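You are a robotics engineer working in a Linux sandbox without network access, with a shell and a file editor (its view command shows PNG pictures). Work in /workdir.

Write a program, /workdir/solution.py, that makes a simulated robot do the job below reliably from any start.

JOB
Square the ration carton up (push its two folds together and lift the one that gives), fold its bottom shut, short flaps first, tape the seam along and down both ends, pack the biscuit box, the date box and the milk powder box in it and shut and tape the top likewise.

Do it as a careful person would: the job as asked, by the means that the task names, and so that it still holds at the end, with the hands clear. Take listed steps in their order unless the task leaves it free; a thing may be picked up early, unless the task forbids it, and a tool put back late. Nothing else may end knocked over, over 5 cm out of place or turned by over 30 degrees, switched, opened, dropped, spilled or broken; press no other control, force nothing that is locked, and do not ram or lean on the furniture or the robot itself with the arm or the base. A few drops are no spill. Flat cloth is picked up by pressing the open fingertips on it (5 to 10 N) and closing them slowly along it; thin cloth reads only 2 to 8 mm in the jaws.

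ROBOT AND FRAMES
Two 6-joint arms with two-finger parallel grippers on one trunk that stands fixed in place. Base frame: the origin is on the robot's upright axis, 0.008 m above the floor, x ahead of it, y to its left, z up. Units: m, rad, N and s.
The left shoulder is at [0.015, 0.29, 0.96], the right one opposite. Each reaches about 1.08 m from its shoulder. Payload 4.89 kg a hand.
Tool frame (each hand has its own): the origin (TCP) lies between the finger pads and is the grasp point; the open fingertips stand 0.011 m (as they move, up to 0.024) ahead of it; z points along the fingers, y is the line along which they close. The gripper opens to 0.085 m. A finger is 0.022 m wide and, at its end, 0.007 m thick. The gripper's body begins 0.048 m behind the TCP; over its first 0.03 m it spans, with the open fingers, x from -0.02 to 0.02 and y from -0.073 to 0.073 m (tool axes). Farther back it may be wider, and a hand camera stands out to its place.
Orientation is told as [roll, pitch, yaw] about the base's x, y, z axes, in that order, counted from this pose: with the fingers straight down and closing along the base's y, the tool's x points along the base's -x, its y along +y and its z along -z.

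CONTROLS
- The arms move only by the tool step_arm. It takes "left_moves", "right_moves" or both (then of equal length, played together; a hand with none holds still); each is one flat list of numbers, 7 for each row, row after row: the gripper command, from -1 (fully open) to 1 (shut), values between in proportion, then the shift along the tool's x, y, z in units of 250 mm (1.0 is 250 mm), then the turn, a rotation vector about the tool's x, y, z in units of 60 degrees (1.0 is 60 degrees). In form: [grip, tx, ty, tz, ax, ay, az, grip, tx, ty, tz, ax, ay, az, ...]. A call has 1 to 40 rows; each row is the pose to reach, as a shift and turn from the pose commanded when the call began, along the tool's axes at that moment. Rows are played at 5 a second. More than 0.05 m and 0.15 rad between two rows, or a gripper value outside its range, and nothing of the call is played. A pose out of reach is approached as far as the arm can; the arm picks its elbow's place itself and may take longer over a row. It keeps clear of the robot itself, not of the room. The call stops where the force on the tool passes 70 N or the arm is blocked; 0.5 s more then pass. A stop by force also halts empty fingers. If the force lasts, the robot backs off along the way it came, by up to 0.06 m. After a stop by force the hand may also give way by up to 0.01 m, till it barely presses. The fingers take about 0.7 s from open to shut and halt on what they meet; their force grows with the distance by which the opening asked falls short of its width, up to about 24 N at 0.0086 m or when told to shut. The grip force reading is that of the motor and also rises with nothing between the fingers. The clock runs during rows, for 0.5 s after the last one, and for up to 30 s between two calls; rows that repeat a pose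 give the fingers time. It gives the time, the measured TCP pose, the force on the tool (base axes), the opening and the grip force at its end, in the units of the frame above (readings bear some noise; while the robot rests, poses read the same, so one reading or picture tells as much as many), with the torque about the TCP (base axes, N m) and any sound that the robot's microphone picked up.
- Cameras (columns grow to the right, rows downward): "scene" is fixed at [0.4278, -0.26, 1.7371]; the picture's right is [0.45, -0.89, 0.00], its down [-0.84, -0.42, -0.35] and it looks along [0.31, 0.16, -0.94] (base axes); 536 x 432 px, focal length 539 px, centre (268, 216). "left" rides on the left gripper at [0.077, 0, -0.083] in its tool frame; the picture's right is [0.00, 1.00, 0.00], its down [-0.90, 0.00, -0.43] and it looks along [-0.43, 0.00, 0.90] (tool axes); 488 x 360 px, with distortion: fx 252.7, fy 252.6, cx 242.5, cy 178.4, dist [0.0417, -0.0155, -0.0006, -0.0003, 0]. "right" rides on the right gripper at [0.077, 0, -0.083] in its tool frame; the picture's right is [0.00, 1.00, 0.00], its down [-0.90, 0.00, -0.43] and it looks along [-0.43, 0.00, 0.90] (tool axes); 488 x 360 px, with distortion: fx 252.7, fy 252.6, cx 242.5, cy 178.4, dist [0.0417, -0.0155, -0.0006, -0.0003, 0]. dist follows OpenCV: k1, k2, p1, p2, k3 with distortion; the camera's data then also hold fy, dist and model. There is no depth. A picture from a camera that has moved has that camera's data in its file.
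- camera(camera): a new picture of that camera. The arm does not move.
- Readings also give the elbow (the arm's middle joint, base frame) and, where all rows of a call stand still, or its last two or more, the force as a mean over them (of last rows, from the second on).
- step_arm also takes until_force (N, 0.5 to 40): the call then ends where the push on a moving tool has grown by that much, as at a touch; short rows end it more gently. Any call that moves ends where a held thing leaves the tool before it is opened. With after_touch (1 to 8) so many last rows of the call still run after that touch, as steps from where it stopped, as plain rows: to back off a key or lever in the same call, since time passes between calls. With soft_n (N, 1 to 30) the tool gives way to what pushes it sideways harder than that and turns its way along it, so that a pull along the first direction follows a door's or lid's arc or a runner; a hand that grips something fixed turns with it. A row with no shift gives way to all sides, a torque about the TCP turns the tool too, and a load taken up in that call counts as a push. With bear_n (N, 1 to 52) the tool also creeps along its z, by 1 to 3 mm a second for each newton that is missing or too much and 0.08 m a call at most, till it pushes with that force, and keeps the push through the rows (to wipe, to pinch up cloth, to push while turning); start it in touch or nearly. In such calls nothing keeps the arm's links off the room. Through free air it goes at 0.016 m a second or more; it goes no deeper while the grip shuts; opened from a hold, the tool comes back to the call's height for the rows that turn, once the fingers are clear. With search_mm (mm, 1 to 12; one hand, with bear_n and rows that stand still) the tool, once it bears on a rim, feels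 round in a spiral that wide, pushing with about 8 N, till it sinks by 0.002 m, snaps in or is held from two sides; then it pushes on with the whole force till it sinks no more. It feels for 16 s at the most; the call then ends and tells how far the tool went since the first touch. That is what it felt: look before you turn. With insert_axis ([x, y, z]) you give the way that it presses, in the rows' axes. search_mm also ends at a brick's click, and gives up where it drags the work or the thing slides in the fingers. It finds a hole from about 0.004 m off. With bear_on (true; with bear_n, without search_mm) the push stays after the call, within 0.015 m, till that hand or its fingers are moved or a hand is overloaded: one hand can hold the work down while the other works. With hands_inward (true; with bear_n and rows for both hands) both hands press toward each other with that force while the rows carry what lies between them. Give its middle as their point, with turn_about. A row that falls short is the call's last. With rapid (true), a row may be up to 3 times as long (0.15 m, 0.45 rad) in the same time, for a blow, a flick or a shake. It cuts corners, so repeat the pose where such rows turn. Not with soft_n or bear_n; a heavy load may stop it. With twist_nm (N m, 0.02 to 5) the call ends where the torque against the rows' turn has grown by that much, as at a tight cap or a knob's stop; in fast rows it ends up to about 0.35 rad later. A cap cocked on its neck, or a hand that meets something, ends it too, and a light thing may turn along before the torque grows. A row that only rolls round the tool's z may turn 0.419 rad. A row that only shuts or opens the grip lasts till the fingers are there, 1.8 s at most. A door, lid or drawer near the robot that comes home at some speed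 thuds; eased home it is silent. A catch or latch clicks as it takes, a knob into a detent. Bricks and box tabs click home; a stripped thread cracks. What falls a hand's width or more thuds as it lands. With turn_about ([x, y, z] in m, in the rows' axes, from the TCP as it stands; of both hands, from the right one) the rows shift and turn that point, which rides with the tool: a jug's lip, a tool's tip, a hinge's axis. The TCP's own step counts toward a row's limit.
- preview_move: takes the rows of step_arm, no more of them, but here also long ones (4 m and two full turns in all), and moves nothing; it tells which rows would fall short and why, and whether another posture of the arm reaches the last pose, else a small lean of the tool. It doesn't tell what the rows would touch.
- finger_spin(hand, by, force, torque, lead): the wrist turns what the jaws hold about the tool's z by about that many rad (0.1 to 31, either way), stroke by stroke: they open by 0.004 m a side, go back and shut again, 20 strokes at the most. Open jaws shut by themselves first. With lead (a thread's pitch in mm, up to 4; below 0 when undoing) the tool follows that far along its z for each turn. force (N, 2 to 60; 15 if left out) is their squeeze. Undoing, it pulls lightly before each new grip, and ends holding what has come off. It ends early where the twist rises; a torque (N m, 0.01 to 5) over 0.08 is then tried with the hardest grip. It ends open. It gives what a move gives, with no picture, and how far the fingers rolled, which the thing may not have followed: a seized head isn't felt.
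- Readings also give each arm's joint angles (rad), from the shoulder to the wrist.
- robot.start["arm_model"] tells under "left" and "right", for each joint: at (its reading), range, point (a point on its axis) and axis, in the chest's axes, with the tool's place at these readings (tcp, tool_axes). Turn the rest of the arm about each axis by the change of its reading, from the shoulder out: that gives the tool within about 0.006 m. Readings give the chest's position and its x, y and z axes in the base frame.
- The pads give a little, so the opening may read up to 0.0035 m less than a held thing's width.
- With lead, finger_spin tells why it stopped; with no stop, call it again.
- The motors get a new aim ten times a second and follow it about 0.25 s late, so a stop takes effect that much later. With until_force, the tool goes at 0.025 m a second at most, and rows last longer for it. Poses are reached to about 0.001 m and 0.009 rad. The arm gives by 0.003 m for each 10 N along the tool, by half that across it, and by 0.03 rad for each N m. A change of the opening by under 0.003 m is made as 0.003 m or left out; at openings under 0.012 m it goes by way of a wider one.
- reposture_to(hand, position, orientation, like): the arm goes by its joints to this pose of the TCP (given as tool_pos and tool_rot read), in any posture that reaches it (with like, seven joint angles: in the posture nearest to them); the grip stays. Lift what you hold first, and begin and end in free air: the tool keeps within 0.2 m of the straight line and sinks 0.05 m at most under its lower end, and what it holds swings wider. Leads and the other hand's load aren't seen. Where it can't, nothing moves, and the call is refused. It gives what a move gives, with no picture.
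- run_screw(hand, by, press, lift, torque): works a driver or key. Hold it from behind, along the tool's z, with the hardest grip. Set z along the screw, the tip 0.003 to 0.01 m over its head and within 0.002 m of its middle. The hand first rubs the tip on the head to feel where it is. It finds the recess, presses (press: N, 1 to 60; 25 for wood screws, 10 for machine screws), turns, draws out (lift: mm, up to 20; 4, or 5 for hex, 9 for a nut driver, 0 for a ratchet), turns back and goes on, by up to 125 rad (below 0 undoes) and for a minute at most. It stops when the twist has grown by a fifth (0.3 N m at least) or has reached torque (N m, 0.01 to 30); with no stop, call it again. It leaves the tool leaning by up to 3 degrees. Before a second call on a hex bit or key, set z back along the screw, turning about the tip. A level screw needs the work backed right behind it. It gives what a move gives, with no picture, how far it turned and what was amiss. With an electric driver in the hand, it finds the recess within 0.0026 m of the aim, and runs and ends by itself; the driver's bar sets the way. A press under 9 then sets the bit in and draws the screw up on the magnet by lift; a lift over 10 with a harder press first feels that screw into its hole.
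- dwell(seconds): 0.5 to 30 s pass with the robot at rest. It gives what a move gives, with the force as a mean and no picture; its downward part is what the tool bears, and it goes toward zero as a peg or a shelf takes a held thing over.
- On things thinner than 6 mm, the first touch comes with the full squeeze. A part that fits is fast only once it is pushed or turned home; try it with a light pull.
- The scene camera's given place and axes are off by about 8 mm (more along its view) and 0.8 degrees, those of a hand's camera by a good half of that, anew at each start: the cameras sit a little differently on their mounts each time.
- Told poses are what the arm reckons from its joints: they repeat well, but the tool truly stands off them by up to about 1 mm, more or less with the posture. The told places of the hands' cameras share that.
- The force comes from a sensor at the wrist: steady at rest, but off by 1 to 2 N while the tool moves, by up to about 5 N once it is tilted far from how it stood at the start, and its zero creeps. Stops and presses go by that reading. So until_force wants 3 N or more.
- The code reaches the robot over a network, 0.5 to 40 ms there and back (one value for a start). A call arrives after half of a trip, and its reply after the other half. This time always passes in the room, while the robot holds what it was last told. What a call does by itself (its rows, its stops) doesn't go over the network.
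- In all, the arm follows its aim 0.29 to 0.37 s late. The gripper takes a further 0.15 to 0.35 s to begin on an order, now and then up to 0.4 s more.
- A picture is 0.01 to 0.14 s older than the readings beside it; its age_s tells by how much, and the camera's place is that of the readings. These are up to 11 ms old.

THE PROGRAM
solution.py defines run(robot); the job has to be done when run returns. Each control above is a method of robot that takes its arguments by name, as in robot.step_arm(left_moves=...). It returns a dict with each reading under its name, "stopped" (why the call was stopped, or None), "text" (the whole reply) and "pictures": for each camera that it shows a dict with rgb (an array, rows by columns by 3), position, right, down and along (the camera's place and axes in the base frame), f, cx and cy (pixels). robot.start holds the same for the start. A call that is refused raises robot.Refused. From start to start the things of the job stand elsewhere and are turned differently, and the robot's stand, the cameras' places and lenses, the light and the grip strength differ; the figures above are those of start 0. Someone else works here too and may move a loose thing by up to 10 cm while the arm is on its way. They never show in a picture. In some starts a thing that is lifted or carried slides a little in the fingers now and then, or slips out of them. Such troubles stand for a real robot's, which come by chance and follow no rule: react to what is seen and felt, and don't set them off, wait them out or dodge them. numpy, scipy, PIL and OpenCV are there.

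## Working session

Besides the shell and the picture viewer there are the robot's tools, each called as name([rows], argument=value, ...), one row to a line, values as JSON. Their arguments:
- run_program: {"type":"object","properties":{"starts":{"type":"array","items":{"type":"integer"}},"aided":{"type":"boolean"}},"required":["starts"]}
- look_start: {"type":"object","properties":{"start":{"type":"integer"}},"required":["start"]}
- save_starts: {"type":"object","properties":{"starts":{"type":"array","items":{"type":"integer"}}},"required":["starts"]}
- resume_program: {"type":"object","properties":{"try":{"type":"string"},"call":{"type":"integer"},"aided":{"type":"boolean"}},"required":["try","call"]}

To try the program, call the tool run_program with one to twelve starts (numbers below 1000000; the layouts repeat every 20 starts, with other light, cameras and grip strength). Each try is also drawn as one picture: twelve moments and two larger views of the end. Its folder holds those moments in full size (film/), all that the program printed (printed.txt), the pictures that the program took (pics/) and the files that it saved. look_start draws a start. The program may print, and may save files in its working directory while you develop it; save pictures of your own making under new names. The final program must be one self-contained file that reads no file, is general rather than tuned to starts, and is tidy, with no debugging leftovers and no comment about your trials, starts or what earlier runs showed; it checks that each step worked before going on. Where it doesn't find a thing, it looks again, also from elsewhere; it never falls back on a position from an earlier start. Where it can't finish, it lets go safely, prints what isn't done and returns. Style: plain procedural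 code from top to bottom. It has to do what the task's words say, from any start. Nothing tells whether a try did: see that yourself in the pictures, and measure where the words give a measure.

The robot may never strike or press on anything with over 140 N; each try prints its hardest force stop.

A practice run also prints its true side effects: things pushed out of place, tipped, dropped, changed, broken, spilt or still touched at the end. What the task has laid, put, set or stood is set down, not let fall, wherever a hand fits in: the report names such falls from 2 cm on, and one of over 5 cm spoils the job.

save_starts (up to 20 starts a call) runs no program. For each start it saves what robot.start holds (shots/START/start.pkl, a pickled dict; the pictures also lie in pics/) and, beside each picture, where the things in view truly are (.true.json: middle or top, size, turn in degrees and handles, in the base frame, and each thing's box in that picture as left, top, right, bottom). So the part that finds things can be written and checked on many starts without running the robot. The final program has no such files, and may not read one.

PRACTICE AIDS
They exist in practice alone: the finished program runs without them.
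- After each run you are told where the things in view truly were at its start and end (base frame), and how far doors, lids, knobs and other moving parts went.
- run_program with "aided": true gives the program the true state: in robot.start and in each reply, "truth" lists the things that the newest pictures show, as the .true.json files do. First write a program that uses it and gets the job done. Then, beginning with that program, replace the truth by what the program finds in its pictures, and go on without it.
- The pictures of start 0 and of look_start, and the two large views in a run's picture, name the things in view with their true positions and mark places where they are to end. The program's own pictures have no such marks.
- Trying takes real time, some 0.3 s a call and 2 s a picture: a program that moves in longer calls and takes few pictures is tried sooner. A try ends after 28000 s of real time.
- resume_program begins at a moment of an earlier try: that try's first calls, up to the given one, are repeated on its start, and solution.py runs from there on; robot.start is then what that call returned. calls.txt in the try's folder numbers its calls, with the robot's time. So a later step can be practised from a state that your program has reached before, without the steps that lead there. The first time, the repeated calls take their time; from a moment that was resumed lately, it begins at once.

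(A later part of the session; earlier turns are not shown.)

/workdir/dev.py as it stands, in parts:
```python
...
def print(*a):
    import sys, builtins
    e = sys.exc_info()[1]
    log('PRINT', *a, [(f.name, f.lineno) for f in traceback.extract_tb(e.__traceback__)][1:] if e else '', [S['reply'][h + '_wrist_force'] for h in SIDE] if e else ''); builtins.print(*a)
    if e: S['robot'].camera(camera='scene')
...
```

```bash
cd /workdir; cat p3.py
```

```text
# ---------------------------------------------------------------- looking around

def search(hand, name, guess):
    """Look all over the table for a thing, first with the scene camera, then from several places with the hand's."""
    go_home(hand)
    found = see(picture('scene'), name, guess, 0.7)
    for x, y in ((0, 0), (0.15, 0.2), (0, 0.4), (0.25, 0.45)):
        if not found:
            go(hand, shifted(home(hand), [x, y * SIDE[hand], 0]))
            found = see(picture(hand), name, guess, 0.7)
    require(found, 'the %s is nowhere to be seen' % name)
    return found


def look_at(hand, name, *outlines):
    """Find a thing with the hand's camera over it, a little aside if glare hides it. The carton may have several outlines."""
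    S['opening'][hand] = 0.085
    aside = np.zeros(3)
    for look in range(6):
        before = THINGS[name]
        go(hand, viewpoint(hand, dict(before, at=before['at'] + aside)))
        pic = picture(hand)
        found = [see(pic, name, dict(before, size=size), 0.15) for size in outlines or [before['size']]]
        if any(found):
            THINGS[name] = max(filter(None, found), key=lambda thing: thing['fit'])
            if np.linalg.norm(THINGS[name]['at'] - before['at']) > 0.03:
                continue
            if THINGS[name]['fit'] > 0.52 - 0.02 * look:
                return THINGS[name]
        elif aside.any():
            THINGS[name] = search(hand, name, before)
        aside = 0.05 * heading(130 * look)
    raise RuntimeError('the %s cannot be made out from above' % name)


def confirm(hand, name):
    """A last look before the hand closes in, in case someone has moved the thing. A second look from above overrules it."""
    thing = THINGS[name]
    if np.linalg.norm(thing['at'] - S['doubted']) > 0.005:
        found = see(picture(hand), name, thing, 0.15)
        if not found or np.linalg.norm(found['at'] - thing['at']) > 0.006 + 0.09 * thing['size'][1]:
            S['doubted'] = thing['at']
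            raise RuntimeError('the %s seems to have been moved' % name)


def survey():
    """Find the things and the table's edges."""
    move({hand: home(hand) for hand in SIDE})
    pics = [picture(camera) for camera in ('scene', 'left', 'right')]
    ahead = block([0.6, -0.15], heading(-90), FLAT)
    for name in ('carton', 'leaflet', 'tape gun', *BOXES):
        hand = 'left' if name in BOXES else 'right'
        THINGS[name] = see(pics[0], name, ahead, 0.7) or search(hand, name, ahead)
        go_home(hand)
    S['table top'] = see_table(pics)


def feel_table():
    """Touch a bare spot of the table to learn its height."""
    spots = itertools.product(places_near(dict(THINGS['carton'], size=(0.05, 0.07, 0)), 0.02, 0.6, [0]), SIDE)
    spot, hand = next(((spot, hand) for spot, hand in spots if exceed(clearances(spot, obstacles()), 0.04) and
                       room(hand, flat_pose(hand, spot, 0, 0), None, obstacles()) > 0.03), (None, None))
    require(spot, 'there is no bare spot to feel the table at')
    S['opening'][hand] = 0.05
    go(hand, flat_pose(hand, spot, 0, 0.06))
    require(touch_down(hand, 0.11) and S[hand][0][2] < S['table'] + 0.047, 'the table is not where the cameras show it')
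    S['table'] = measured(hand)[0][2] - 0.022
    for name, thing in THINGS.items():
        THINGS[name] = block(thing['at'], thing['axis'], thing['size'])
    nudge({hand: 0.08 * UP})


def calibrate(hand):
    """Learn how the cameras sit on their mounts, from how a box seems to shift as the hand's camera turns over it."""
    go_home(other(hand))
    name = min(BOXES, key=lambda name: abs(np.linalg.norm(THINGS[name]['at'] - shoulder(hand)) - 0.6))
    box = look_at(hand, name)
    outward = level(box['at'] - shoulder(hand))
    sights = []
    for axis in (outward, -outward, outward):
        go(hand, viewpoint(hand, box, [axis]))
        sights.append(see(picture(hand), name, box, 0.04))
    require(all(sights) and np.linalg.norm(sights[0]['at'] - sights[2]['at']) < 0.003, 'the %s has been moved' % name)
    place = (sights[1]['at'] + sights[2]['at']) / 2
    S['mount'][hand] = S[hand][1].T @ (place - sights[2]['at'])
    go_home(hand)
    from_scene = see(picture('scene'), name, box, 0.04)
    if from_scene:
        S['mount']['scene'] = S['mount']['scene'] + place - from_scene['at']


# ---------------------------------------------------------------- handling the boxes and the gun

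def attempt(hands, step, *arguments):
    """Do a step. After a mishap, clear these hands and do it again; each step begins from what it finds."""
    for tries in itertools.count(1):
        try:
            if tries > 1:
                clear_hands(*hands)
            return step(*arguments)
        except RuntimeError as trouble:
            if tries == 8:
                raise
            print('Trying again, since', trouble)


def clear_hands(*hands):
    """Let go of the carton; then, the upper hand first, draw back, put back what it carries and go home."""
    for hand in hands:
        if not S['load'][hand] and S['opening'][hand] < 0.07:
            grip({hand: S['reply'][hand + '_grip_width'] + 0.012})
    for hand in sorted(hands, key=lambda hand: -S[hand][0][2]):
        if any(distance(S[hand][0], thing) < 0.04 for thing in obstacles()):
            nudge({hand: 0.01 * UP - 0.04 * S[hand][1][:, 2]}, 0.01)
            nudge({hand: 0.04 * UP}, 0.02)
        if S['load'][hand] == 'tape gun':
            set_gun_down()
        elif S['load'][hand]:
            set_box_down(hand, THINGS[S['load'][hand]], S['tilt'], 0.06)
        go_home(hand)


def box_grasps(box):
    """The ways to take a box that are within reach, the plainest first: hand, tilt, and the box by either end."""
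    for tilt, hand in itertools.product((0, 20, 35), SIDE):
        away = np.copysign(1, box['axis'] @ (box['at'] - shoulder(hand)))
        for turned in (dict(box, axis=sign * box['axis']) for sign in (away, -away)):
            if all(room(hand, box_pose(turned, tilt, lift), None, obstacles(*BOXES)) > 0.01 for lift in (0, 0.1)):
                yield hand, tilt, turned


def pick_box(name):
    """Take a box with a light grip and lift it. Gives the hand."""
    hand = next(box_grasps(THINGS[name]), ['left'])[0]
    go_home(other(hand))
    grasp = next(box_grasps(look_at(hand, name)), None)
    require(grasp, 'the %s is out of reach' % name)
    hand, S['tilt'], box = grasp
    THINGS[name] = box
    go_home(other(hand))
    go(hand, box_pose(box, S['tilt'], 0.08))
    confirm(hand, name)
    S['opening'][hand] = BOXES[name][1] + 0.02
    move({hand: box_pose(box, S['tilt'], 0.045)}, 0.01)
    approach({hand: box_pose(box, S['tilt'], 0)})
    for opening in np.arange(BOXES[name][1] - 0.003, BOXES[name][2] - 0.006, -0.003):
        grip({hand: opening})
        if holding(hand):
            S['load'][hand] = name
            nudge({hand: 0.06 * UP}, 0.015)
            return hand
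    raise RuntimeError('the fingers missed the ' + name)


def set_box_down(hand, place, tilt, height):
    """Bring the box over a place at this height, lower it till it stands, and let go."""
    go(hand, box_pose(place, tilt, height))
    touched = move({hand: box_pose(place, tilt, 0.012)}, 0.005, 7) or touch_down(hand, 0.03)
    require(touched and S[hand][0][2] < box_pose(place, tilt, 0.045)[0][2], 'the box did not come down on its place')
    THINGS[S['load'][hand]], S['load'][hand] = place, None
    grip({hand: S['opening'][hand] + 0.012})
    nudge({hand: height * UP}, 0.02)


def parked(name, box, zones, margin):
    """Whether the box lies apart from the other things and the zones."""
    return exceed(clearances(box, [*(grown(THINGS[n], 0.01, 0.015) for n in BOXES if n != name), *zones]), margin)


def handy(box, margin):
    """Whether the left hand can take the box from straight above, as it must to pack it."""
    farther = dict(box, at=box['at'] + margin * level(box['at'] - shoulder('left')))
    return next(box_grasps(farther), [])[:2] == ('left', 0)


def set_box_aside(hand, zones):
    """Set the held box down clear of the zones, and handy for packing if there is room for that."""
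    name = S['load'][hand]
    places = places_near(THINGS[name], 0.02, 0.6, range(-90, 91, 30))
    for anywhere, margin, place in itertools.product((False, True), (0.025, 0.008), places):
        if parked(name, place, [THINGS['carton'], *zones], margin) and (anywhere or handy(place, margin)) and \
                all(room(hand, box_pose(place, S['tilt'], lift), None, obstacles()) > 0.015 for lift in (0, 0.1)):
            return set_box_down(hand, place, S['tilt'], 0.06)
    raise RuntimeError('there is no room to set the %s aside' % name)


def park_box(name, zones):
    set_box_aside(pick_box(name), zones)


def clear_zones(zones):
    """Set aside the boxes that are in the way, first the one with most room for the fingers."""
    def finger_room(name):
        fingers = footprint(dict(THINGS[name], size=(0.045, 0.09, 0)))
        return min(distance(fingers, THINGS[n]).min() for n in BOXES if n != name)

    for _ in range(2 * len(BOXES)):
        in_the_way = [name for name in BOXES if not parked(name, THINGS[name], zones, 0.0)]
        if in_the_way:
            attempt(SIDE, park_box, max(in_the_way, key=finger_room), zones)


def reaches_gun(gun, righted=False):
    poses = (lying_gun_pose(gun, gap, lift, righted) for gap, lift in ((0, 0), (0.09, 0), (0, 0.05), (0, 0.09)))
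    return all(room('right', pose, None, obstacles('tape gun', *BOXES)) > 0.006 for pose in poses)


def plan_gun_grasp(gun):
    """The firmest hold that the arm reaches where the gun lies and at its place: well slanted, and square to it."""
    for tilt, slant, swivel in itertools.product((0, 12, -12, 24, -24), range(48, -17, -4), (0, 4, -4, 8, -8)):
        S['gun grasp'] = tilt, slant, swivel
        if reaches_gun(gun) and (gun['heel'] or reaches_gun(S.get('gun place', gun))):
            return gun_hold(slant if gun['heel'] else max(slant, GUN_SAGS_TO), heel=gun['heel'])
    raise RuntimeError('the tape gun is out of reach')


def pick_gun(gun):
    width = GUN_GRIP_WIDTH[gun['heel']]
    S['hold'] = plan_gun_grasp(gun)
    go('right', lying_gun_pose(gun, 0.09))
    if not gun['heel']:
        confirm('right', 'tape gun')
    S['opening']['right'] = width + 0.033
    move({'right': lying_gun_pose(gun, 0.06)}, 0.008)
    approach({'right': lying_gun_pose(gun)})
    grip({'right': 0.0})
    require(abs(S['reply']['right_grip_width'] - width) < 0.23 * width, 'the fingers missed the tape gun')
    S['load']['right'] = 'tape gun'
    S.setdefault('gun place', gun)
    nudge({'right': 0.08 * UP}, 0.015)


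def set_gun_down():
    """Set the held gun down at its place, or as near to it as there is room to right it."""
    heel = THINGS['tape gun']['heel']
    places = [dict(place, heel=heel) for place in places_near(S['gun place'], 0.03, 0.21, range(-120, 121, 15))]
    free = min(0.01, *gun_clearances(S['gun place'])) - 0.001
    for roll, place in itertools.product((np.pi, 2 * np.pi), places):
        if reaches_gun(place, True) and exceed(gun_clearances(place), free) and \
                abs(joints('right', lying_gun_pose(place, righted=True))[5] - joints('right', S['right'])[5]) < roll:
            break
    else:
        raise RuntimeError('there is no room to set the tape gun down')
    go('right', lying_gun_pose(place, 0, 0.09, True))
    require(move({'right': lying_gun_pose(place, 0, -0.012, True)}, 0.003, 6) or heel, 'the tape gun did not come down on the table')
    THINGS['tape gun'], S['load']['right'] = place, None
    grip({'right': GUN_GRIP_WIDTH[heel] + 0.033})
    move({'right': lying_gun_pose(place, 0.09, 0, True)}, 0.015)


def put_gun_back():
    """See that the gun lies on its side plate at its place; after a fall, right it and bring it there. Gives the gun."""
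    for _ in range(6):
        if S['load']['right']:
            set_gun_down()
        gun = look_at('right', 'tape gun')
        if not gun['heel'] and offset(gun, S.get('gun place', gun)) < 0.03:
            S.pop('gun place', None)
            return gun
        pick_gun(gun)
    raise RuntimeError('the tape gun does not come to lie at its place')


# ---------------------------------------------------------------- handling the carton

def carry(shift, degrees=0.0, axis=UP, contact=(0, 0, 0)):
    """Move both hands as one: shift them, and turn them about the middle between their points of contact."""
    middle = np.mean([S[hand][0] + S[hand][1] @ contact for hand in SIDE], axis=0)
    count = 1 + int(max(np.linalg.norm(shift) / 0.012, abs(degrees) / 3))
    turns = [(t, turn(axis, t * degrees)) for t in np.arange(1, count + 1) / count]
    play({hand: [(middle + t * shift + r @ (S[hand][0] - middle), r @ S[hand][1]) for t, r in turns] for hand in SIDE})


def hover_over_flat(flat):
    """Both hands over the flat carton's two halves, leaning only where they would not reach otherwise."""
    for hand in ('right', 'left'):
        poses = [flat_pose(hand, flat, 0.14, 0.137 + 0.022 * np.sin(np.radians(tilt)), tilt) for tilt in (0, 15, 30)]
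        S['opening'][hand] = 0.085
        go(hand, max(poses, key=lambda pose: min(room(hand, pose), 0.02)))
    confirm('right', 'carton')
    S['opening'].update(left=0.05, right=0.05)


def choose_sites():
    """Choose where to square the carton and where to shut it."""
    S['hold'] = plan_gun_grasp(look_at('right', 'tape gun'))
    S['squaring site'] = find_site(look_at('right', 'carton'), squaring_poses)
    S['site'] = find_site(block([0.53, 0.03], heading(160), BOTTOM_OPEN), closing_poses)


def make_room():
    """Set boxes aside and slide the flat carton to where both hands can square it."""
    goal = S['squaring site']
    for tolerance in (0.008, 0.012, 0.016, 0.02, 0.03):
        go_home('left')
        flat = look_at('right', 'carton')
        clear_zones([between(flat, goal, 0.3), between(flat, goal, 0.6), grown(goal, 0.05, 0.01), grown(S['site'], 0.04, 0.04),
                     *low_parts(goal, squaring_poses), *low_parts(S['site'], closing_poses)])
        if offset(flat, goal) < tolerance:
            return flat
        hover_over_flat(flat)
        nudge({hand: -0.12 * UP for hand in SIDE}, 0.02)
        tare(*SIDE)
        for hand in SIDE:
            press({hand: -UP}, 10)
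        carry(goal['at'] - flat['at'], angle_from(flat['axis'], goal['axis']))
        nudge({hand: 0.05 * UP for hand in SIDE}, 0.01)
        THINGS['carton'] = goal
    raise RuntimeError('the flat carton does not slide to its place')


def push_folds_together():
    """Squeeze the flat carton between its two folds and lift the right one, till the walls stand."""
    flat = make_room()
    inward = {hand: -SIDE[hand] * flat['axis'] for hand in SIDE}
    hover_over_flat(flat)
    move({hand: flat_pose(hand, flat, FLAT[0] / 2 + 0.012, 0.025) for hand in SIDE}, 0.025)
    approach({hand: flat_pose(hand, flat, FLAT[0] / 2 + 0.012, 0.0015) for hand in SIDE})
    tare(*SIDE)
    nudge({hand: 0.01 * inward[hand] for hand in SIDE}, 0.002)
    press(inward, 32)
    squeeze = (S['left'][0] - fold_pose('left', flat, 0)[0]) @ flat['axis']
    angles = [*np.linspace(2.5, 10, 20), *np.linspace(11, 30, 15), *np.linspace(32, 85, 25)]
    play({hand: [fold_pose(hand, flat, a, np.interp(a, [6, 30], [squeeze, 0])) for a in angles] for hand in SIDE})
    play({hand: [fold_pose(hand, flat, a) for a in np.linspace(85, 10, 25)] for hand in SIDE})
    nudge({hand: 0.02 * UP - 0.03 * inward[hand] for hand in SIDE}, 0.01)
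    nudge({hand: 0.13 * UP for hand in SIDE})
    S['flat'], THINGS['carton'] = flat, dict(flat, size=(*FLAT[:2], 0.12))


def square_up():
    """Open the carton, pin it down and bend its creases past square, further each time, till the walls stay upright."""
    if THINGS['carton']['size'] == FLAT:
        push_folds_together()
    flat = S['flat']
    tube = block(flat['at'] - HALF_WIDTH * flat['axis'], flat['axis'], TUBE)
    S['opening']['left'] = 0.04
    go_home('right')
    go('left', pin_pose(flat, 0.165, 0.06))
    approach({'left': pin_pose(flat, 0.12, 0.012)})
    tare('left')
    press({'left': -UP}, 12)
    wall, bend = 25, 128
    for _ in range(7):
        S['opening']['right'] = 0.05
        go('right', shifted(fold_pose('right', flat, wall - 15), 0.08 * UP + 0.03 * flat['axis']))
        move({'right': fold_pose('right', flat, wall - 15)}, 0.02)
        play({'right': [fold_pose('right', flat, a) for a in np.linspace(wall - 15, bend, 40)]})
        S['reply'] = S['robot'].dwell(seconds=20)
        play({'right': [fold_pose('right', flat, a) for a in np.linspace(bend, 60, 20)]})
        nudge({'right': 0.1 * UP})
        THINGS['carton'] = tube
        require(look_at('right', 'carton', TUBE, FLAT)['size'] == TUBE, 'the carton still lies flat')
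        shear = (THINGS['carton']['at'] - tube['at']) @ flat['axis']
        wall = np.degrees(np.arccos(np.clip(shear / (2 * HALF_WIDTH), -1, 1)))
        if wall > 86:
            break
        bend = min(bend + 0.7 * (90 - wall), 155)
    go_home('right')
    move({'left': pin_pose(flat, 0.12, 0.015)}, 0.004)
    move({'left': pin_pose(flat, 0.165, 0.06)}, 0.02)
    require(abs(wall - 90) < 12, "the carton's walls do not stay upright")


def tip_over(middle, across, half, landing):
    """Squeeze two walls about this middle, lift the carton, tip it a quarter turn away and set it down."""
    inward = {hand: -SIDE[hand] * across for hand in SIDE}
    for hand in ('right', 'left'):
        S['opening'][hand] = 0.06
        go(hand, roll_pose(hand, middle, across, half + 0.05, 40))
    approach({hand: roll_pose(hand, middle, across, half + 0.008, 40) for hand in SIDE})
    tare(*SIDE)
    press(inward, 10)
    carry((S['table'] + 0.205 - middle[2]) * UP)
    require(push(inward) > 3, 'the carton slipped from between the hands')
    carry(np.zeros(3), -90, across, (-0.011, 0, 0.019))
    require(push(inward) > 3, 'the carton slipped from between the hands')
    carry((landing + 0.012 - 0.205) * UP)
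    nudge({hand: -0.022 * UP for hand in SIDE}, 0.0015, 3.5)
    nudge({hand: -0.05 * inward[hand] for hand in SIDE}, 0.005)


def tip_carton(before, after):
    """Tip the carton from one way of standing to the next, and see that it stands so."""
    for _ in range(3):
        go_home('left')
        carton = look_at('right', 'carton', before, after)
        at, axis = carton['at'], carton['axis']
        if carton['size'] == after:
            return
        if after == BOTTOM_OPEN:
            tip_over(at + 0.089 * UP, axis, HALF_LENGTH, 0.136)
        elif after == ON_END:
            tip_over(at + 0.135 * UP, leftward(axis), HALF_WIDTH, 0.124)
            at = at + 0.041 * axis
        else:
            at = at - 0.041 * axis
            tip_over(at + 0.124 * UP, leftward(axis), HALF_WIDTH, 0.054)
        THINGS['carton'] = block(at, axis, after)
    raise RuntimeError('the carton does not tip over')


def bring_to_site():
    """Carry the open carton by its short flaps to the site, unless it stands there."""
    for _ in range(4):
        go_home('left')
        carton, site = look_at('right', 'carton'), S['site']
        carton['axis'] = np.copysign(1, carton['axis'] @ heading(125)) * carton['axis']
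        if offset(carton, site) < 0.02:
            return carton
        for hand in ('right', 'left'):
            S['opening'][hand] = 0.07
            go(hand, carry_pose(hand, carton, 0.07))
        approach({hand: carry_pose(hand, carton, 0) for hand in SIDE})
        for opening in (0.012, 0.0):
            grip({hand: opening for hand in SIDE})
        for shift, degrees in ((0.07 * UP, 0), (site['at'] - carton['at'], angle_from(carton['axis'], site['axis'])), (-0.05 * UP, 0)):
            require(all(holding(hand) for hand in SIDE), 'the fingers have no hold on the short flaps')
            carry(shift, degrees)
        THINGS['carton'] = dict(site, size=carton['size'])
        nudge({hand: -0.022 * UP for hand in SIDE}, 0.002, 4)
        grip({hand: 0.04 for hand in SIDE})
        nudge({hand: 0.07 * UP for hand in SIDE}, 0.02)
    raise RuntimeError('the carton does not come to stand at its site')


def shut_flaps():
    """Fold the short flaps, then the long ones. The left hand stays, holding them down across the seam."""
    carton = bring_to_site()

    def come_to(hand, flap, opening):
        S['opening'][hand] = opening
        go(hand, shifted(flap_pose(carton, flap, 0, 0.02), 0.07 * UP))
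        approach({hand: flap_pose(carton, flap, 0, 0.02)})
        move({hand: flap_pose(carton, flap, 0)}, 0.008)

    def fold(hand, flap, start, end):
        play({hand: [flap_pose(carton, flap, angle) for angle in np.linspace(start, end, (end - start) // 4 + 1)]})

    come_to('right', 'far', 0.085)
    come_to('left', 'near', 0.0)
    angles = np.linspace(0, 94, 30)
    play({'right': [flap_pose(carton, 'far', angle) for angle in angles],
          'left': [flap_pose(carton, 'near', np.interp(angle, [0, 30, 65], [0, 35, 95])) for angle in angles]})
    nudge({'left': 0.11 * UP + 0.05 * carton['axis']})

    S['opening']['left'] = 0.045
    move({'left': flap_pose(carton, 'corner', 0, 0.06)})
    move({'left': flap_pose(carton, 'corner', 0)}, 0.015)
    for opening in (0.012, 0.0):
        grip({'left': opening})
    require(holding('left'), 'the fingers missed the long flap')
    fold('left', 'corner', 0, 62)
    left = -leftward(carton['axis'])
    nudge({'right': 0.02 * UP + 0.005 * left}, 0.005)
    nudge({'right': 0.06 * UP + 0.01 * left})
    S['opening']['right'] = 0.0
    move({'right': flap_pose(carton, 'right', 62, 0.04)})
    tare('right')
    move({'right': flap_pose(carton, 'right', 62, -0.001)}, 0.006)
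    grip({'left': 0.015})
    move({'left': flap_pose(carton, 'corner', 62, 0.06)}, 0.015)
    fold('right', 'right', 62, 90)
    press({'right': -UP}, 10)

    beyond = shifted(flap_pose(carton, 'left', 0, 0.02), 0.04 * UP)
    move({'left': flap_pose(carton, 'corner', 30, 0.07)})
    move({'left': shifted(beyond, 0.08 * carton['axis'] - 0.08 * left)})
    S['opening']['left'] = 0.05
    move({'left': beyond})
    tare('left')
    move({'left': flap_pose(carton, 'left', 0, 0.018)}, 0.02)
    fold('left', 'left', 0, 90)
    nudge({'left': -0.006 * UP}, 0.003)
    nudge({'right': 0.1 * UP - 0.05 * left}, 0.02)
    press({'left': -UP}, 24)
    THINGS['carton'] = dict(carton, size=BOTTOM_SHUT if carton['size'] == BOTTOM_OPEN else TOP_SHUT)
    require(abs(measured('left')[0][2] - flap_pose(carton, 'left', 90)[0][2]) < 0.006, 'the flaps do not lie flat')


def lay_tape(start, end, way, tilt):
    """Roll the gun along the carton between two places, pressing it on. Every 2 cm of tape is heard leaving the roll."""
    carton = THINGS['carton']
    lengths = round(np.linalg.norm(np.subtract(end, start)) / 0.02)
    for force in (6.5, 8, 10):
        first, last = tape_pose(carton, *start, tilt), tape_pose(carton, *end, tilt)
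        move({'right': shifted(first, -0.02 * way)}, 0.008)
        tare('right')
        press({'right': way}, force, 0.04)
        for _ in range(2 * lengths):
            nudge({'right': (last[0] - first[0]) / (2 * lengths)}, 0.004)
            press({'right': way}, force)
        move({'right': shifted(last, -0.02 * way)}, 0.004)
        if S['heard'].pop('rip', 0) > lengths:
            return
        S['hold'] = see_hold(picture('right')) or S['hold']
    raise RuntimeError('the tape does not take')


def tape_seam():
    """One strip: up the far end, along the seam and down the near end, where it is torn off on the gun's blade."""
    carton = THINGS['carton']
    near, left = carton['axis'], -leftward(carton['axis'])
    wall = HALF_LENGTH + HALF_BOARD
    pick_gun(put_gun_back())
    for tilt in np.linspace(-40, GUN_UPRIGHT, 6):
        poses = [tape_pose(carton, -wall - 0.025, height, tilt) for height in (0.05, -0.053)]
        if all(room('right', pose, 'tape gun', obstacles('carton')) > 0.012 for pose in poses):
            break
    go('right', poses[0])
    S['hold'] = see_hold(picture('right')) or S['hold']
    press({'left': -UP}, 24)
    S['heard'].clear()
    lay_tape((-wall, -0.051), (-wall, -0.005), near, tilt)
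    move({'right': tape_pose(carton, -wall - 0.018, 0.02, tilt)}, 0.004)
    move({'right': tape_pose(carton, -wall - 0.014, 0.02, GUN_UPRIGHT)})
    lay_tape((-0.112, 0), (-0.01, 0), -UP, GUN_UPRIGHT)

    nudge({'left': 0.03 * UP + 0.01 * near}, 0.005)
    nudge({'left': 0.1 * left + 0.03 * UP})
    go('left', steady_pose(carton, 0.04))
    move({'left': steady_pose(carton, 0.004)}, 0.01)
    tare('left')
    press({'left': -UP}, 24)
    lay_tape((0.01, 0), (0.112, 0), -UP, GUN_UPRIGHT)
    move({'right': tape_pose(carton, wall + 0.02, 0.016, GUN_UPRIGHT)}, 0.004)
    move({'right': tape_pose(carton, wall + 0.02, 0.016, GUN_LEANING)})
    lay_tape((wall, -0.012), (wall, -0.012), -near, GUN_LEANING)
    lay_tape((wall, -0.03), (wall, -0.053), -near, GUN_LEANING)
    move({'right': tape_pose(carton, wall + 0.035, 0.06, GUN_LEANING - 35)}, 0.008)
    require('snap' in S['heard'], 'the tape did not tear off')
    nudge({'left': 0.06 * UP + 0.02 * left}, 0.008)


def spread_boxes(carton):
    """Open the fingers between the two boxes in the carton, which slides them apart for the third."""
    gap = berth(carton, BOXES['date box'], 0)
    S['opening']['left'] = 0.0
    go('left', box_pose(gap, 0, 0.2))
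    approach({'left': box_pose(gap, 0, 0.008)})
    for opening in (0.03, 0.06, 0.08, 0.06):
        grip({'left': opening})
    nudge({'left': 0.2 * UP}, 0.02)


def pack(name, along):
    """Lay a box across the carton's floor, this far from the middle, unless it lies in there already."""
    go_home('right')
    carton = look_at('left', 'carton')
    inside = see(picture('left'), name, carton, 0.12)
    if inside and distance(inside['at'], carton) < 0:
        THINGS[name] = inside
        return
    if along == 0:
        spread_boxes(carton)
    for _ in range(3):
        hand = pick_box(name)
        if hand == 'left' and S['tilt'] == 0:
            return set_box_down(hand, berth(carton, BOXES[name], along), 0, 0.22)
        set_box_aside(hand, [])
    raise RuntimeError('the %s is beyond the left hand' % name)


def run(robot):
    S.update(robot=robot, reply=robot.start, table=ROUGH_TABLE_HEIGHT, heard=collections.Counter(), cast={}, zero={}, doubted=np.zeros(3),
             mount=dict.fromkeys(['scene', *SIDE], np.zeros(3)), opening=dict.fromkeys(SIDE, 0.085), load=dict.fromkeys(SIDE))
    S.update({hand: measured(hand) for hand in SIDE})
    THINGS.clear()
    steps = [('finding the things', SIDE, survey),
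             ('feeling the table', SIDE, feel_table),
             ('setting up the left camera', SIDE, calibrate, 'left'),
             ('setting up the right camera', SIDE, calibrate, 'right'),
             ('measuring the things', SIDE, survey),
             ('choosing where to work', SIDE, choose_sites),
             ('squaring the carton up', SIDE, square_up),
             ('standing it bottom up', SIDE, tip_carton, TUBE, BOTTOM_OPEN),
             ('shutting the bottom', SIDE, shut_flaps),
             ('taping the bottom', ['right'], tape_seam),
             ('laying the tape gun down', SIDE, put_gun_back),
             ('tipping the carton on its end', SIDE, tip_carton, BOTTOM_SHUT, ON_END),
             ('standing it upright', SIDE, tip_carton, ON_END, TOP_OPEN),
             ('bringing it within reach', SIDE, bring_to_site),
             ('packing the biscuit box', SIDE, pack, 'biscuit box', -0.04),
             ('packing the date box', SIDE, pack, 'date box', 0.04),
             ('packing the milk powder box', SIDE, pack, 'milk powder box', 0),
             ('shutting the top', SIDE, shut_flaps),
             ('taping the top', ['right'], tape_seam),
             ('putting the tape gun back', SIDE, put_gun_back)]
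    try:
        while steps:
            attempt(*steps[0][1:])
            del steps[0]
        print('The carton is packed and taped.')
    except (RuntimeError, robot.Refused) as trouble:
        print('Stopped, since %s. Not done: %s.' % (trouble, ', '.join(step[0] for step in steps)))
    with contextlib.suppress(RuntimeError, robot.Refused):
        clear_hands(*SIDE)
```

```bash
cd /workdir; cat dev.py; cat mk.sh; cat ed.py; cat off.py; cat vp.py; cat lg.sh; cat x_drop.py x_sq.py; cat fk.sh; ls runs | tail -20
```

```text
# ======================= development wrapper
import pickle, base64, traceback, time, json, builtins
np.set_printoptions(precision=3, suppress=True, linewidth=200)
LOG = open('log.txt', 'w'); D = {'n': 0, 'T': {}}
def log(*a):
    builtins.print('%4d' % D['n'], *a, file=LOG); LOG.flush()
class Proxy:
    def __init__(self, r): self.r = r; self.start = r.start; self.Refused = r.Refused
    def __getattr__(self, k):
        def f(**a):
            D['n'] += 1; r = getattr(self.r, k)(**a)
            if k == 'camera':
                D['new'] = {t['name'].replace('ration carton ', ''): t for t in r.get('truth', [])}; D['T'].update(D['new'])
                pickle.dump((r['pictures'][a['camera']], a['camera'], D['new'], {k: v for k, v in S.items() if k not in ('robot', 'reply')}, {k: v for k, v in S['reply'].items() if k != 'pictures'}, dict(THINGS)), open('cam%04d.pkl' % D['n'], 'wb')) if KEEP else None
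            elif r.get('stopped') and 'as much as' not in r['stopped']: log('STOP', r['stopped'][:110])
            elif 'out of reach' in r['text']: log('REACH', [l for l in r['text'].split('\n') if 'reach' in l])
            if 'heard' in r['text']: log('  ', [l for l in r['text'].split('\n') if 'heard' in l], r['right_wrist_force']) if VERBOSE or 'rip' not in r['text'].split('heard')[1][:6] else None
            return r
        return f
def flaps():
    return ' '.join('%s=%.0f' % (''.join(w[0] for w in n.split()), t['now']) for n, t in sorted(D.get('new', {}).items()) if 'now' in t and abs(t['now']) >= 1.5)
def true_of(name, size):
    T = D.get('new', {})
    if name != 'carton':
        t = T.get('red tape gun' if name == 'tape gun' else name)
        return t and (np.array(t['centre']), t['yaw'])
    t = T.get('ration carton')
    if t and size == FLAT: return np.array(t['centre']) + 0.087 * heading(t['yaw']), t['yaw']
    if t and size == TUBE: return np.array(t['centre']), t['yaw']
    if 'left wall' in T and 'right wall' in T and size != ON_END:
        a, b = np.array(T['left wall']['centre']), np.array(T['right wall']['centre'])
        return (a + b) / 2, angle_from(heading(0), level(b - a))
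_see = see
def see(pic, name, guess, reach):
    f = _see(pic, name, guess, reach); t = f and true_of(name, f['size']); e = ''
    if t: e = 'ERR %s mm %.1f deg' % (np.round(1000 * (f['at'] - t[0]) @ block_axes(f))[:2], (angle_from(heading(t[1]), f['axis']) + 90) % 180 - 90)
    log('see', name, f and '%s heel%s %.0f h%.3f fit %.2f'.replace('heel', 'heel' if 'heel' in f else '') % (f['at'][:2], f.get('heel', ''), angle_from(heading(0), f['axis']), f['size'][2], f['fit']), e, flaps() if name == 'carton' else 'tilt %s' % D.get('new', {}).get('red tape gun' if name == 'tape gun' else name, {}).get('tilt'))
    return f
_press = press
def press(ways, force, *a):
    p = {h: S[h][0] for h in ways}; n = D['n']; _press(ways, force, *a)
    if VERBOSE: log('press', '+'.join(ways), '%.1f/%d' % (push(ways), force), 'went %.1f' % np.mean([1000 * (S[h][0] - p[h]) @ ways[h] for h in ways]), 'calls', D['n'] - n, *[measured(h)[0] for h in ways])
_grip = grip
def grip(o):
    _grip(o)
    if VERBOSE: log('grip', o, [(S['reply'][h + '_grip_width'], S['reply'][h + '_gripper_force']) for h in o])
_find_site = find_site
def find_site(*a):
    f = _find_site(*a); log('site', f['at'][:2], '%.0f' % angle_from(heading(0), f['axis']), 'off %.3f margin %.3f' % (offset(f, a[0]), min(site_gaps(f, a[1]))), S['gun grasp']); return f
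def print(*a):
    import sys, builtins
    e = sys.exc_info()[1]
    log('PRINT', *a, [(f.name, f.lineno) for f in traceback.extract_tb(e.__traceback__)][1:] if e else '', [S['reply'][h + '_wrist_force'] for h in SIDE] if e else ''); builtins.print(*a)
    if e: S['robot'].camera(camera='scene')
def ends():
    go_home('left'); c = THINGS['carton']; S['opening']['right'] = 0.085
    for sg in (-1, 1):
        for d, tilt, yaw, h in itertools.product((0.27, 0.22, 0.19), (0, 15, -15), (0, 30, -30, 60, -60, 90), (0.16, 0.24)):
            y = turn(UP, yaw) @ leftward(-sg * c['axis'])
            p = placed(c['at'] + sg * d * c['axis'] + (c['size'][2] + h) * UP, frame(lean(leftward(y), tilt), y), CAMERA_ON_TOOL)
            if room('right', p, *surroundings('right')) > 0.03:
                go('right', p); pic = picture('right')
                P = c['at'] + sg * 0.124 * c['axis'] + (c['size'][2] + np.arange(0.02, -0.09, -0.001))[:, None, None] * UP + np.arange(-0.06, 0.06, 0.001)[None, :, None] * leftward(c['axis'])
                D.setdefault('ends', []).append(sample(pic, pic['rgb'], P)); break
        if sg < 0:
            go('right', viewpoint('right', c)); pic = picture('right')
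            D.setdefault('ends', []).append(sample(pic, pic['rgb'], plane(c['at'] + c['size'][2] * UP, c['axis'], 0.14, 0.001)[85:195]))
    cv2.imwrite('tape.png', np.hstack([255 * (e / np.percentile(e, 80) * 0.7).clip(0, 1) for e in D['ends']])[..., ::-1].astype(np.uint8))
_attempt = attempt
def attempt(hands, step, *a):
    if step is park_box: return _attempt(hands, step, *a)
    if 'i' not in D:
        S['robot'] = Proxy(S['robot']); D['i'] = -1; D['first'] = 0
        if RESUME:
            D['first'], D['n'], s, t = pickle.loads(base64.b64decode(RESUME)); S.update(s, heard=S['heard']); S.setdefault('hold', gun_hold(48)); THINGS.update(t); THINGS['tape gun'].setdefault('heel', 0)
    i = D['i'] = D['i'] + 1
    if i < D['first'] or i > LAST + 1: return
    pickle.dump((i, D['n'], {k: v for k, v in S.items() if k not in ('robot', 'reply')}, dict(THINGS)), open('state%02d.pkl' % i, 'wb'))
    if i > LAST: return
    log('=== step', i, step.__name__, 't=%.0f' % S['reply']['time_s'])
    _attempt(hands, step, *a)
    if i == 3: log('table %.4f' % S['table'], [t['foot_top_z'][0] for n, t in D['T'].items() if n == 'date box'], {h: np.round(m * 1000, 1) for h, m in S['mount'].items()})
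    if step is put_gun_back: ends()
_lay_tape = lay_tape
def lay_tape(*a):
    n = D['n']; _lay_tape(*a); log('taped', a[0], a[1], a[3], S['gun grasp'], 'hold %.0f %.3f' % (np.degrees(np.arcsin(S['hold'][1][0, 2])), S['hold'][0][0] - GUN_GRIP[0][0]), 'calls', D['n'] - n)
_run = run
def run(robot):
    _run(robot)
    if not BACK: return
    for h in SIDE: go(h, (np.array([0.42, -0.6 * SIDE[h], 1.15]), frame(lean(heading(180), 100), heading(90))))
    cv2.imwrite('back.png', np.hstack([picture(h)['rgb'][..., ::-1] for h in ('right', 'left')]))
BACK = False
#!/bin/bash
# mk.sh LAST VERBOSE [run.start step [camcall]]   ; EXTRA=file appends a dev file
cd /workdir; cat p1.py p2.py p3.py dev.py $EXTRA > solution.py
R=None
if [ -n "$3" ]; then d=$(printf "runs/%03d_start%s" ${3%.*} ${3#*.}); f=$d/state$(printf %02d $4).pkl
if [ -n "$5" ]; then f=/tmp/st.pkl; python3 -c "import pickle;c=pickle.load(open('$d/cam%04d.pkl'%$5,'rb'));pickle.dump(($4,$5,c[3],c[5]),open('$f','wb'))"; fi
R="'$(base64 -w0 $f)'"; python3 -c "import pickle;print('$d resume at call',pickle.load(open('$f','rb'))[1])"; fi
echo "LAST, VERBOSE, KEEP, RESUME = $1, $2, True, $R" >> solution.py
python3 -m py_compile solution.py
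def sub(f,*pairs):
    s=open('/workdir/'+f).read()
    for a,b in zip(pairs[::2],pairs[1::2]):
        assert s.count(a)==1,(s.count(a),a)
        s=s.replace(a,b)
    open('/workdir/'+f,'w').write(s)
def fn(f,name,new):
    s=open('/workdir/'+f).read(); a=s.index('def '+name+'(')
    b=s.find('\n\n\n',a); b=len(s)-1 if b<0 else b
    s=s[:a]+new.strip('\n')+s[b:] if new.strip() else s[:a]+s[b+3:]
    open('/workdir/'+f,'w').write(s)
import os
if os.path.exists("/workdir/v/a.png"): os.remove("/workdir/v/a.png")
import pickle, sys, glob, time
exec(open('/workdir/p1.py').read()+open('/workdir/p2.py').read()+open('/workdir/p3.py').read())
from ortho import mont, Image
np.set_printoptions(precision=3,suppress=True,linewidth=200)
class Fake:
    def __init__(s,p,c): s.r={'pictures':{c:p}}
    def camera(s,camera): return s.r
def rundir(r): return glob.glob('/workdir/runs/%03d_start%s'%(int(str(r).split('.')[0]), str(r).split('.')[1] if '.' in str(r) else '*'))[0]
def load(run,c):
    raw,cam,T,s,r,th=pickle.load(open(rundir(run)+'/cam%04d.pkl'%int(c),'rb')); S.clear(); S.update(s,reply=r,robot=Fake(raw,cam)); S['mount'].setdefault(cam,np.zeros(3)); THINGS.clear(); THINGS.update(th)
    return picture(cam),T
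def show(pic): return (255*(pic['rgb']/255.)**0.7).astype(np.uint8)
def draw(im,pic,f,col=(255,0,0),top=True):
    for z in (0,f['size'][2]) if top else (0,):
        P=f['at']+(np.array([[-.5,-.5,0],[.5,-.5,0],[.5,.5,0],[-.5,.5,0]])*f['size'])@block_axes(f).T+z*UP
        cv2.polylines(im,[np.stack(project(pic,P),-1).round().astype(np.int32)],True,col,1)
# vp.py scale run:call ... : raw pictures
from off import *
ims=[Image.fromarray(show(load(*c.split(':'))[0])) for c in sys.argv[2:]]
mont(ims,'v/a.png',min(len(ims),3),float(sys.argv[1]),sys.argv[2:])
#!/bin/bash
# lg.sh N : brief logs of the last N runs
cd /workdir; for d in $(ls -d runs/* | sort | tail -$1); do echo "## $d  $(grep '=== step' $d/log.txt | tail -1)"; grep -E "PRINT|REACH|STOP|table|thud${2:+|$2}" $d/log.txt | grep -v 'left the tool' | cut -c1-260 | head -${3:-8}; done
_play = play
def play(paths, until_force=None):
    if 'drop' not in D or list(paths) != ['right']: return _play(paths, until_force)
    g = D.pop('drop'); P = paths['right']
    def over(p):
        c = on_held_gun(GUN_MIDDLE * [1, 1, 0], p, S['hold']); c[2] = S['table']
        return distance(c, S['table top']) < -0.1 and min(distance(c, t) for t in obstacles()) > 0.14
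    ok = [i for i, p in enumerate(P) if over(p)] or [int(np.argmin([p[0][2] for p in P]))]
    i = g.choice(ok); _play({'right': P[:i + 1]})
    log('DROP', i, len(P), S['right'][0], 'up in gun', (S['right'][1] @ S['hold'][1].T)[2])
    S['load']['right'] = None; S['opening']['right'] = g.choice([0.023, 0.026, 0.04])
    _play({'right': P[i:i + 3] + [P[min(i + 2, len(P) - 1)]] * 3}); grip({'right': 0.085})
    raise RuntimeError('dropped')
def ends():
    g = np.random.default_rng(SEED); c = THINGS['carton']
    for k in range(COUNT):
        def out():
            pick_gun(put_gun_back())
            if k % 2 == 0: D['drop'] = g
            try:
                go('right', tape_pose(c, -0.149, 0.05, -26))
                move({'right': tape_pose(c, -0.149, 0.06, -5)}); move({'right': tape_pose(c, 0.159, 0.06, 20)})
                D['drop'] = g; set_gun_down()
            except RuntimeError as e:
                D.pop('drop', None); log('   ', e)
        clear_hands(*SIDE)
        _attempt(SIDE, out)
        clear_hands(*SIDE)
        _attempt(SIDE, put_gun_back)
        log('RECOVERED', k)
SEED, COUNT = 1, 12
_play = play
def play(paths, until_force=None):
    n = len(next(iter(paths.values())))
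    if until_force or 'flat' not in S: r = _play(paths, until_force); tell(); return r
    for i in range(0, n, 8):
        _play({h: P[i:i + 8] for h, P in paths.items()}); tell()
    return False
def tell():
    picture('scene'); t = D['new'].get('ration carton', {}); r = S['reply']
    log(traceback.extract_stack()[-4].name, t.get('centre'), t.get('yaw'), flaps(), 'L', r['left_wrist_force'], 'R', r['right_wrist_force'])
    if D['n'] > 190: raise SystemExit
#!/bin/bash
cd /workdir; export OMP_NUM_THREADS=1; A=(); B=(); i=0
for a in "$@"; do if ((i++ % 2)); then B+=($a); else A+=($a); fi; done
python3 fake.py ${A[@]} > /tmp/a.txt 2>&1 & python3 fake.py ${B[@]} > /tmp/b.txt 2>&1; wait; cat /tmp/a.txt /tmp/b.txt | cut -c1-220
051_start2
051_start8
052_start10
052_start12
052_start13
052_start14
052_start15
052_start9
053_start10
054_start10
055_start10
056_start20
056_start21
056_start25
056_start27
056_start28
056_start37
056_start38
056_start39
057_start25
```

```bash
cd /workdir; for s in 20 21 25 27 28 37 38 39; do echo == $s; grep -v '^ ' runs/056_start$s/printed.txt | tail -40 | cut -c1-200; done; ls runs/056_start21
```

```text
== 20
Trying again, since the date box slipped out of the fingers
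Trying again, since the tape gun slipped out of the fingers
Trying again, since the tape gun slipped out of the fingers
Trying again, since the fingers missed the tape gun
Trying again, since the fingers missed the tape gun
Trying again, since the fingers missed the tape gun
Trying again, since the tape gun is out of reach
Trying again, since the tape gun is out of reach
Stopped, since the tape gun is out of reach. Not done: taping the bottom, laying the tape gun down, tipping the carton on its end, standing it upright, bringing it within reach, packing the biscuit bo
== 21
Trying again, since there is no room to set the date box aside
The carton is packed and taped.
== 25
Trying again, since the carton's walls do not stay upright
Trying again, since the carton's walls do not stay upright
Trying again, since the carton's walls do not stay upright
Trying again, since a hand did not find the surface that it was to press on
Trying again, since a pose was out of reach
Trying again, since a pose was out of reach
Trying again, since a pose was out of reach
Trying again, since a pose was out of reach
Trying again, since a pose was out of reach
Trying again, since a pose was out of reach
Stopped, since a pose was out of reach. Not done: standing it bottom up, shutting the bottom, taping the bottom, laying the tape gun down, tipping the carton on its end, standing it upright, bringing 
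== 27
Trying again, since the fingers missed the biscuit box
Trying again, since the tape does not take
Trying again, since the tape does not take
Trying again, since the tape does not take
Trying again, since the tape does not take
Trying again, since the tape does not take
Trying again, since the tape does not take
Trying again, since the tape does not take
Trying again, since the tape does not take
Trying again, since the tape does not take
Stopped, since the tape does not take. Not done: taping the top, putting the tape gun back.
== 28
The carton is packed and taped.
== 37
Trying again, since the milk powder box slipped out of the fingers
Trying again, since the tape gun slipped out of the fingers
Trying again, since the tape gun is out of reach
Trying again, since the tape gun is out of reach
Trying again, since the tape gun is out of reach
Trying again, since the tape gun is out of reach
Trying again, since the tape gun is out of reach
Trying again, since the tape gun is out of reach
Stopped, since the tape gun is out of reach. Not done: taping the bottom, laying the tape gun down, tipping the carton on its end, standing it upright, bringing it within reach, packing the biscuit bo
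== 38
Trying again, since the tape gun does not come to lie at its place
Trying again, since the tape gun does not come to lie at its place
Trying again, since the tape gun does not come to lie at its place
Trying again, since the tape gun does not come to lie at its place
Trying again, since the tape gun does not come to lie at its place
Trying again, since the tape gun does not come to lie at its place
Trying again, since the tape gun does not come to lie at its place
Stopped, since the tape gun does not come to lie at its place. Not done: putting the tape gun back.
== 39
Trying again, since the biscuit box slipped out of the fingers
Trying again, since the biscuit box slipped out of the fingers
Trying again, since the date box slipped out of the fingers
The carton is packed and taped.
calls.txt
cam0002.pkl
cam0003.pkl
cam0004.pkl
cam0010.pkl
cam0012.pkl
cam0014.pkl
cam0016.pkl
cam0018.pkl
cam0021.pkl
cam0023.pkl
cam0025.pkl
cam0027.pkl
cam0029.pkl
cam0031.pkl
cam0032.pkl
cam0033.pkl
cam0036.pkl
cam0038.pkl
cam0040.pkl
cam0043.pkl
cam0045.pkl
cam0056.pkl
cam0058.pkl
cam0070.pkl
cam0072.pkl
cam0077.pkl
cam0085.pkl
cam0087.pkl
cam0099.pkl
cam0114.pkl
cam0117.pkl
cam0132.pkl
cam0135.pkl
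cam0161.pkl
cam0163.pkl
cam0171.pkl
cam0177.pkl
cam0193.pkl
cam0195.pkl
cam0209.pkl
cam0245.pkl
cam0247.pkl
cam0255.pkl
cam0352.pkl
cam0357.pkl
cam0360.pkl
cam0363.pkl
cam0366.pkl
cam0383.pkl
cam0385.pkl
cam0401.pkl
cam0403.pkl
cam0407.pkl
cam0408.pkl
cam0410.pkl
cam0412.pkl
cam0424.pkl
cam0425.pkl
cam0427.pkl
cam0430.pkl
cam0443.pkl
cam0444.pkl
cam0453.pkl
cam0455.pkl
cam0468.pkl
cam0505.pkl
cam0507.pkl
cam0514.pkl
cam0616.pkl
cam0621.pkl
cam0624.pkl
cam0627.pkl
film
film.png
log.txt
pics
printed.txt
solution.py
state00.pkl
state01.pkl
state02.pkl
state03.pkl
state04.pkl
state05.pkl
state06.pkl
state07.pkl
state08.pkl
state09.pkl
state10.pkl
state11.pkl
state12.pkl
state13.pkl
state14.pkl
state15.pkl
state16.pkl
state17.pkl
state18.pkl
state19.pkl
tape.png
```

```bash
cd /workdir; python3 -c "
from PIL import Image
ims=[Image.open('runs/056_start%d/tape.png'%s) for s in (21,28,38,39)]
W=max(i.width for i in ims); H=sum(i.height+4 for i in ims)
m=Image.new('RGB',(W,H)); y=0
for i in ims: m.paste(i,(0,y)); y+=i.height+4
m=m.resize((int(W*1.3),int(H*1.3))); m.save('v/a.png'); print(m.size)
"; sed -n '/step 6/,$p' runs/056_start25/log.txt | cut -c1-220 | head -60; sed -n 85,125p runs/056_start25/calls.txt | cut -c1-160
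```

```text
(1354, 592)
  41 === step 6 square_up t=96
  43 see carton [ 0.481 -0.203]  -88 h0.008 fit 0.72  
  46 see date box [0.376 0.089]  -105 h0.032 fit 0.84  tilt None
  48 see date box [0.376 0.089]  -104 h0.032 fit 0.82  tilt None
  51 grip {'left': np.float64(0.051)} [(0.054, 7.4)]
  56 grip {'left': np.float64(0.063)} [(0.0634, 0.1)]
  59 see milk powder box [0.591 0.187]  -136 h0.040 fit 0.84  tilt None
  61 see milk powder box [0.593 0.188]  45 h0.040 fit 0.82  tilt None
  64 grip {'left': np.float64(0.048999999999999995)} [(0.0515, 7.2)]
  69 grip {'left': np.float64(0.061)} [(0.0612, 0.1)]
  74 see carton [ 0.481 -0.201]  -88 h0.008 fit 0.47  
  79 press left 9.6/10 went 11.3 calls 4 [ 0.479 -0.052  0.767]
  82 press right 10.1/10 went 8.8 calls 3 [ 0.486 -0.354  0.77 ]
  88 see carton [ 0.481 -0.146]  -88 h0.008 fit 0.75  
  92 see carton [ 0.483 -0.144]  -88 h0.008 fit 0.51  
  98 press left+right 32.0/32 went 15.0 calls 3 [0.478 0.069 0.761] [ 0.487 -0.36   0.76 ]
 111 press left 12.3/12 went 13.1 calls 4 [ 0.353 -0.115  0.764]
 119 see carton [0.488 0.   ]  -95 h0.177 fit 0.52  
 119 see carton [0.434 0.013]  -94 h0.008 fit 0.46  
 121 see carton [ 0.489 -0.002]  -94 h0.177 fit 0.64  
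 121 see carton [0.44  0.022]  -94 h0.008 fit 0.39  
 124 PRINT Trying again, since the carton's walls do not stay upright [('square_up', 1184), ('require', 227)] [[-2.3, -0.7, -0.2], [0.1, -0.2, -1.1]]
 126 grip {'left': 0.0523} [(0.0526, 0.1)]
 139 press left 12.8/12 went 12.8 calls 4 [ 0.352 -0.114  0.763]
 147 see carton [ 0.49  -0.016]  -96 h0.177 fit 0.67  
 147 see carton [0.436 0.024]  -96 h0.008 fit 0.40  
 149 see carton [ 0.489 -0.009]  -96 h0.177 fit 0.77  
 149 see carton [ 0.546 -0.035]  -96 h0.008 fit 0.39  
 152 PRINT Trying again, since the carton's walls do not stay upright [('square_up', 1184), ('require', 227)] [[-2.5, -0.3, -0.6], [0.2, 0.4, -1.1]]
 154 grip {'left': 0.0523} [(0.0526, 0.0)]
 166 press left 11.2/12 went 13.3 calls 4 [ 0.353 -0.114  0.763]
 174 see carton [ 0.492 -0.02 ]  -96 h0.177 fit 0.75  
 174 see carton [0.436 0.028]  -96 h0.008 fit 0.41  
 176 see carton [ 0.493 -0.016]  -96 h0.177 fit 0.76  
 176 see carton [0.434 0.026]  -96 h0.008 fit 0.41  
 179 PRINT Trying again, since the carton's walls do not stay upright [('square_up', 1184), ('require', 227)] [[-1.9, -0.9, -1.0], [0.3, 0.0, -0.4]]
 181 grip {'left': 0.0523} [(0.0526, 0.0)]
 193 press left 11.9/12 went 12.4 calls 4 [ 0.353 -0.114  0.764]
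 201 see carton [ 0.489 -0.063]  -95 h0.177 fit 0.77  
 201 see carton [ 0.554 -0.097]  -96 h0.008 fit 0.40  
 204 === step 7 tip_carton t=584
 208 see carton [ 0.489 -0.063]  -96 h0.177 fit 0.79  
 208 see carton [ 0.494 -0.022]  -96 h0.271 fit 0.49  
 209 STOP stopped in row 34 (right hand): the held thing left the tool; the commanded pose is now the measured one
 219 PRINT Trying again, since a hand did not find the surface that it was to press on [('tip_carton', 1214), ('tip_over', 1195), ('press', 1462), ('press', 323), ('require', 227)] [[-0.7, -2.6, 0.0], [1.2, -0.3, 5.6]]
 221 grip {'left': 0.0725} [(0.0731, 0.1)]
 222 grip {'right': 0.0721} [(0.072, 0.1)]
 226 REACH ["right hand out of reach, approached as far as the arm can: row 5 (row 5: the arm would meet the robot's body; short by 0.006 m and 0.0 rad)"]
 227 REACH ["right hand out of reach, approached as far as the arm can: row 1 (row 1: the arm would meet the robot's body; short by 0.011 m and 0.0 rad)"]
 227 PRINT Trying again, since a pose was out of reach [('clear_hands', 937), ('nudge', 298), ('move', 293), ('play', 270), ('require', 227)] [[-0.4, -0.3, 0.3], [1.6, -0.1, 5.3]]
 229 REACH ["right hand out of reach, approached as far as the arm can: row 1 (row 1: the arm would meet the robot's body; short by 0.009 m and 0.0 rad)"]
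 229 PRINT Trying again, since a pose was out of reach [('clear_hands', 936), ('nudge', 298), ('move', 293), ('play', 270), ('require', 227)] [[-0.3, -0.7, 0.2], [1.2, 0.1, 5.3]]
 231 REACH ["right hand out of reach, approached as far as the arm can: row 1 (row 1: the arm would meet the robot's body; short by 0.009 m and 0.0 rad)"]
 231 PRINT Trying again, since a pose was out of reach [('clear_hands', 936), ('nudge', 298), ('move', 293), ('play', 270), ('require', 227)] [[-0.2, -0.5, 0.4], [1.6, 0.5, 5.1]]
 233 REACH ["right hand out of reach, approached as far as the arm can: row 1 (row 1: the arm would meet the robot's body; short by 0.009 m and 0.0 rad)"]
 233 PRINT Trying again, since a pose was out of reach [('clear_hands', 936), ('nudge', 298), ('move', 293), ('play', 270), ('require', 227)] [[-0.2, -0.5, 0.1], [1.2, -0.1, 5.0]]
 235 REACH ["right hand out of reach, approached as far as the arm can: row 1 (row 1: the arm would meet the robot's body; short by 0.009 m and 0.0 rad)"]
 235 PRINT Trying again, since a pose was out of reach [('clear_hands', 936), ('nudge', 298), ('move', 293), ('play', 270), ('require', 227)] [[-0.2, -0.3, 0.1], [0.9, 0.2, 5.3]]
 237 REACH ["right hand out of reach, approached as far as the arm can: row 1 (row 1: the arm would meet the robot's body; short by 0.009 m and 0.0 rad)"]
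 237 PRINT Trying again, since a pose was out of reach [('clear_hands', 936), ('nudge', 298), ('move', 293), ('play', 270), ('require', 227)] [[-0.3, -0.4, 0.4], [1.1, 0.0, 5.1]]
85 194.6 s step_arm
86 195.4 s step_arm
87 200.6 s step_arm
88 200.6 s camera
89 206.3 s step_arm
90 210.3 s step_arm
91 211.1 s step_arm
92 211.1 s camera
93 213.2 s step_arm
94 214.8 s step_arm
95 216.4 s step_arm
96 217.6 s step_arm
97 218.8 s step_arm
98 219.9 s step_arm
99 228.6 s step_arm
100 233.4 s step_arm
101 239.0 s step_arm
102 240.4 s step_arm
103 241.8 s step_arm
104 245.6 s step_arm
105 253.1 s step_arm
106 253.9 s step_arm
107 257.1 s step_arm
108 258.2 s step_arm
109 259.4 s step_arm
110 260.4 s step_arm
111 261.2 s step_arm
112 265.0 s step_arm
113 266.6 s step_arm
114 276.1 s step_arm
115 296.6 s dwell
116 301.2 s step_arm
117 302.4 s step_arm
118 308.0 s step_arm
119 308.0 s camera
120 309.8 s step_arm
121 309.8 s camera
122 315.9 s step_arm
123 317.5 s step_arm
124 318.7 s step_arm
125 318.7 s camera
```

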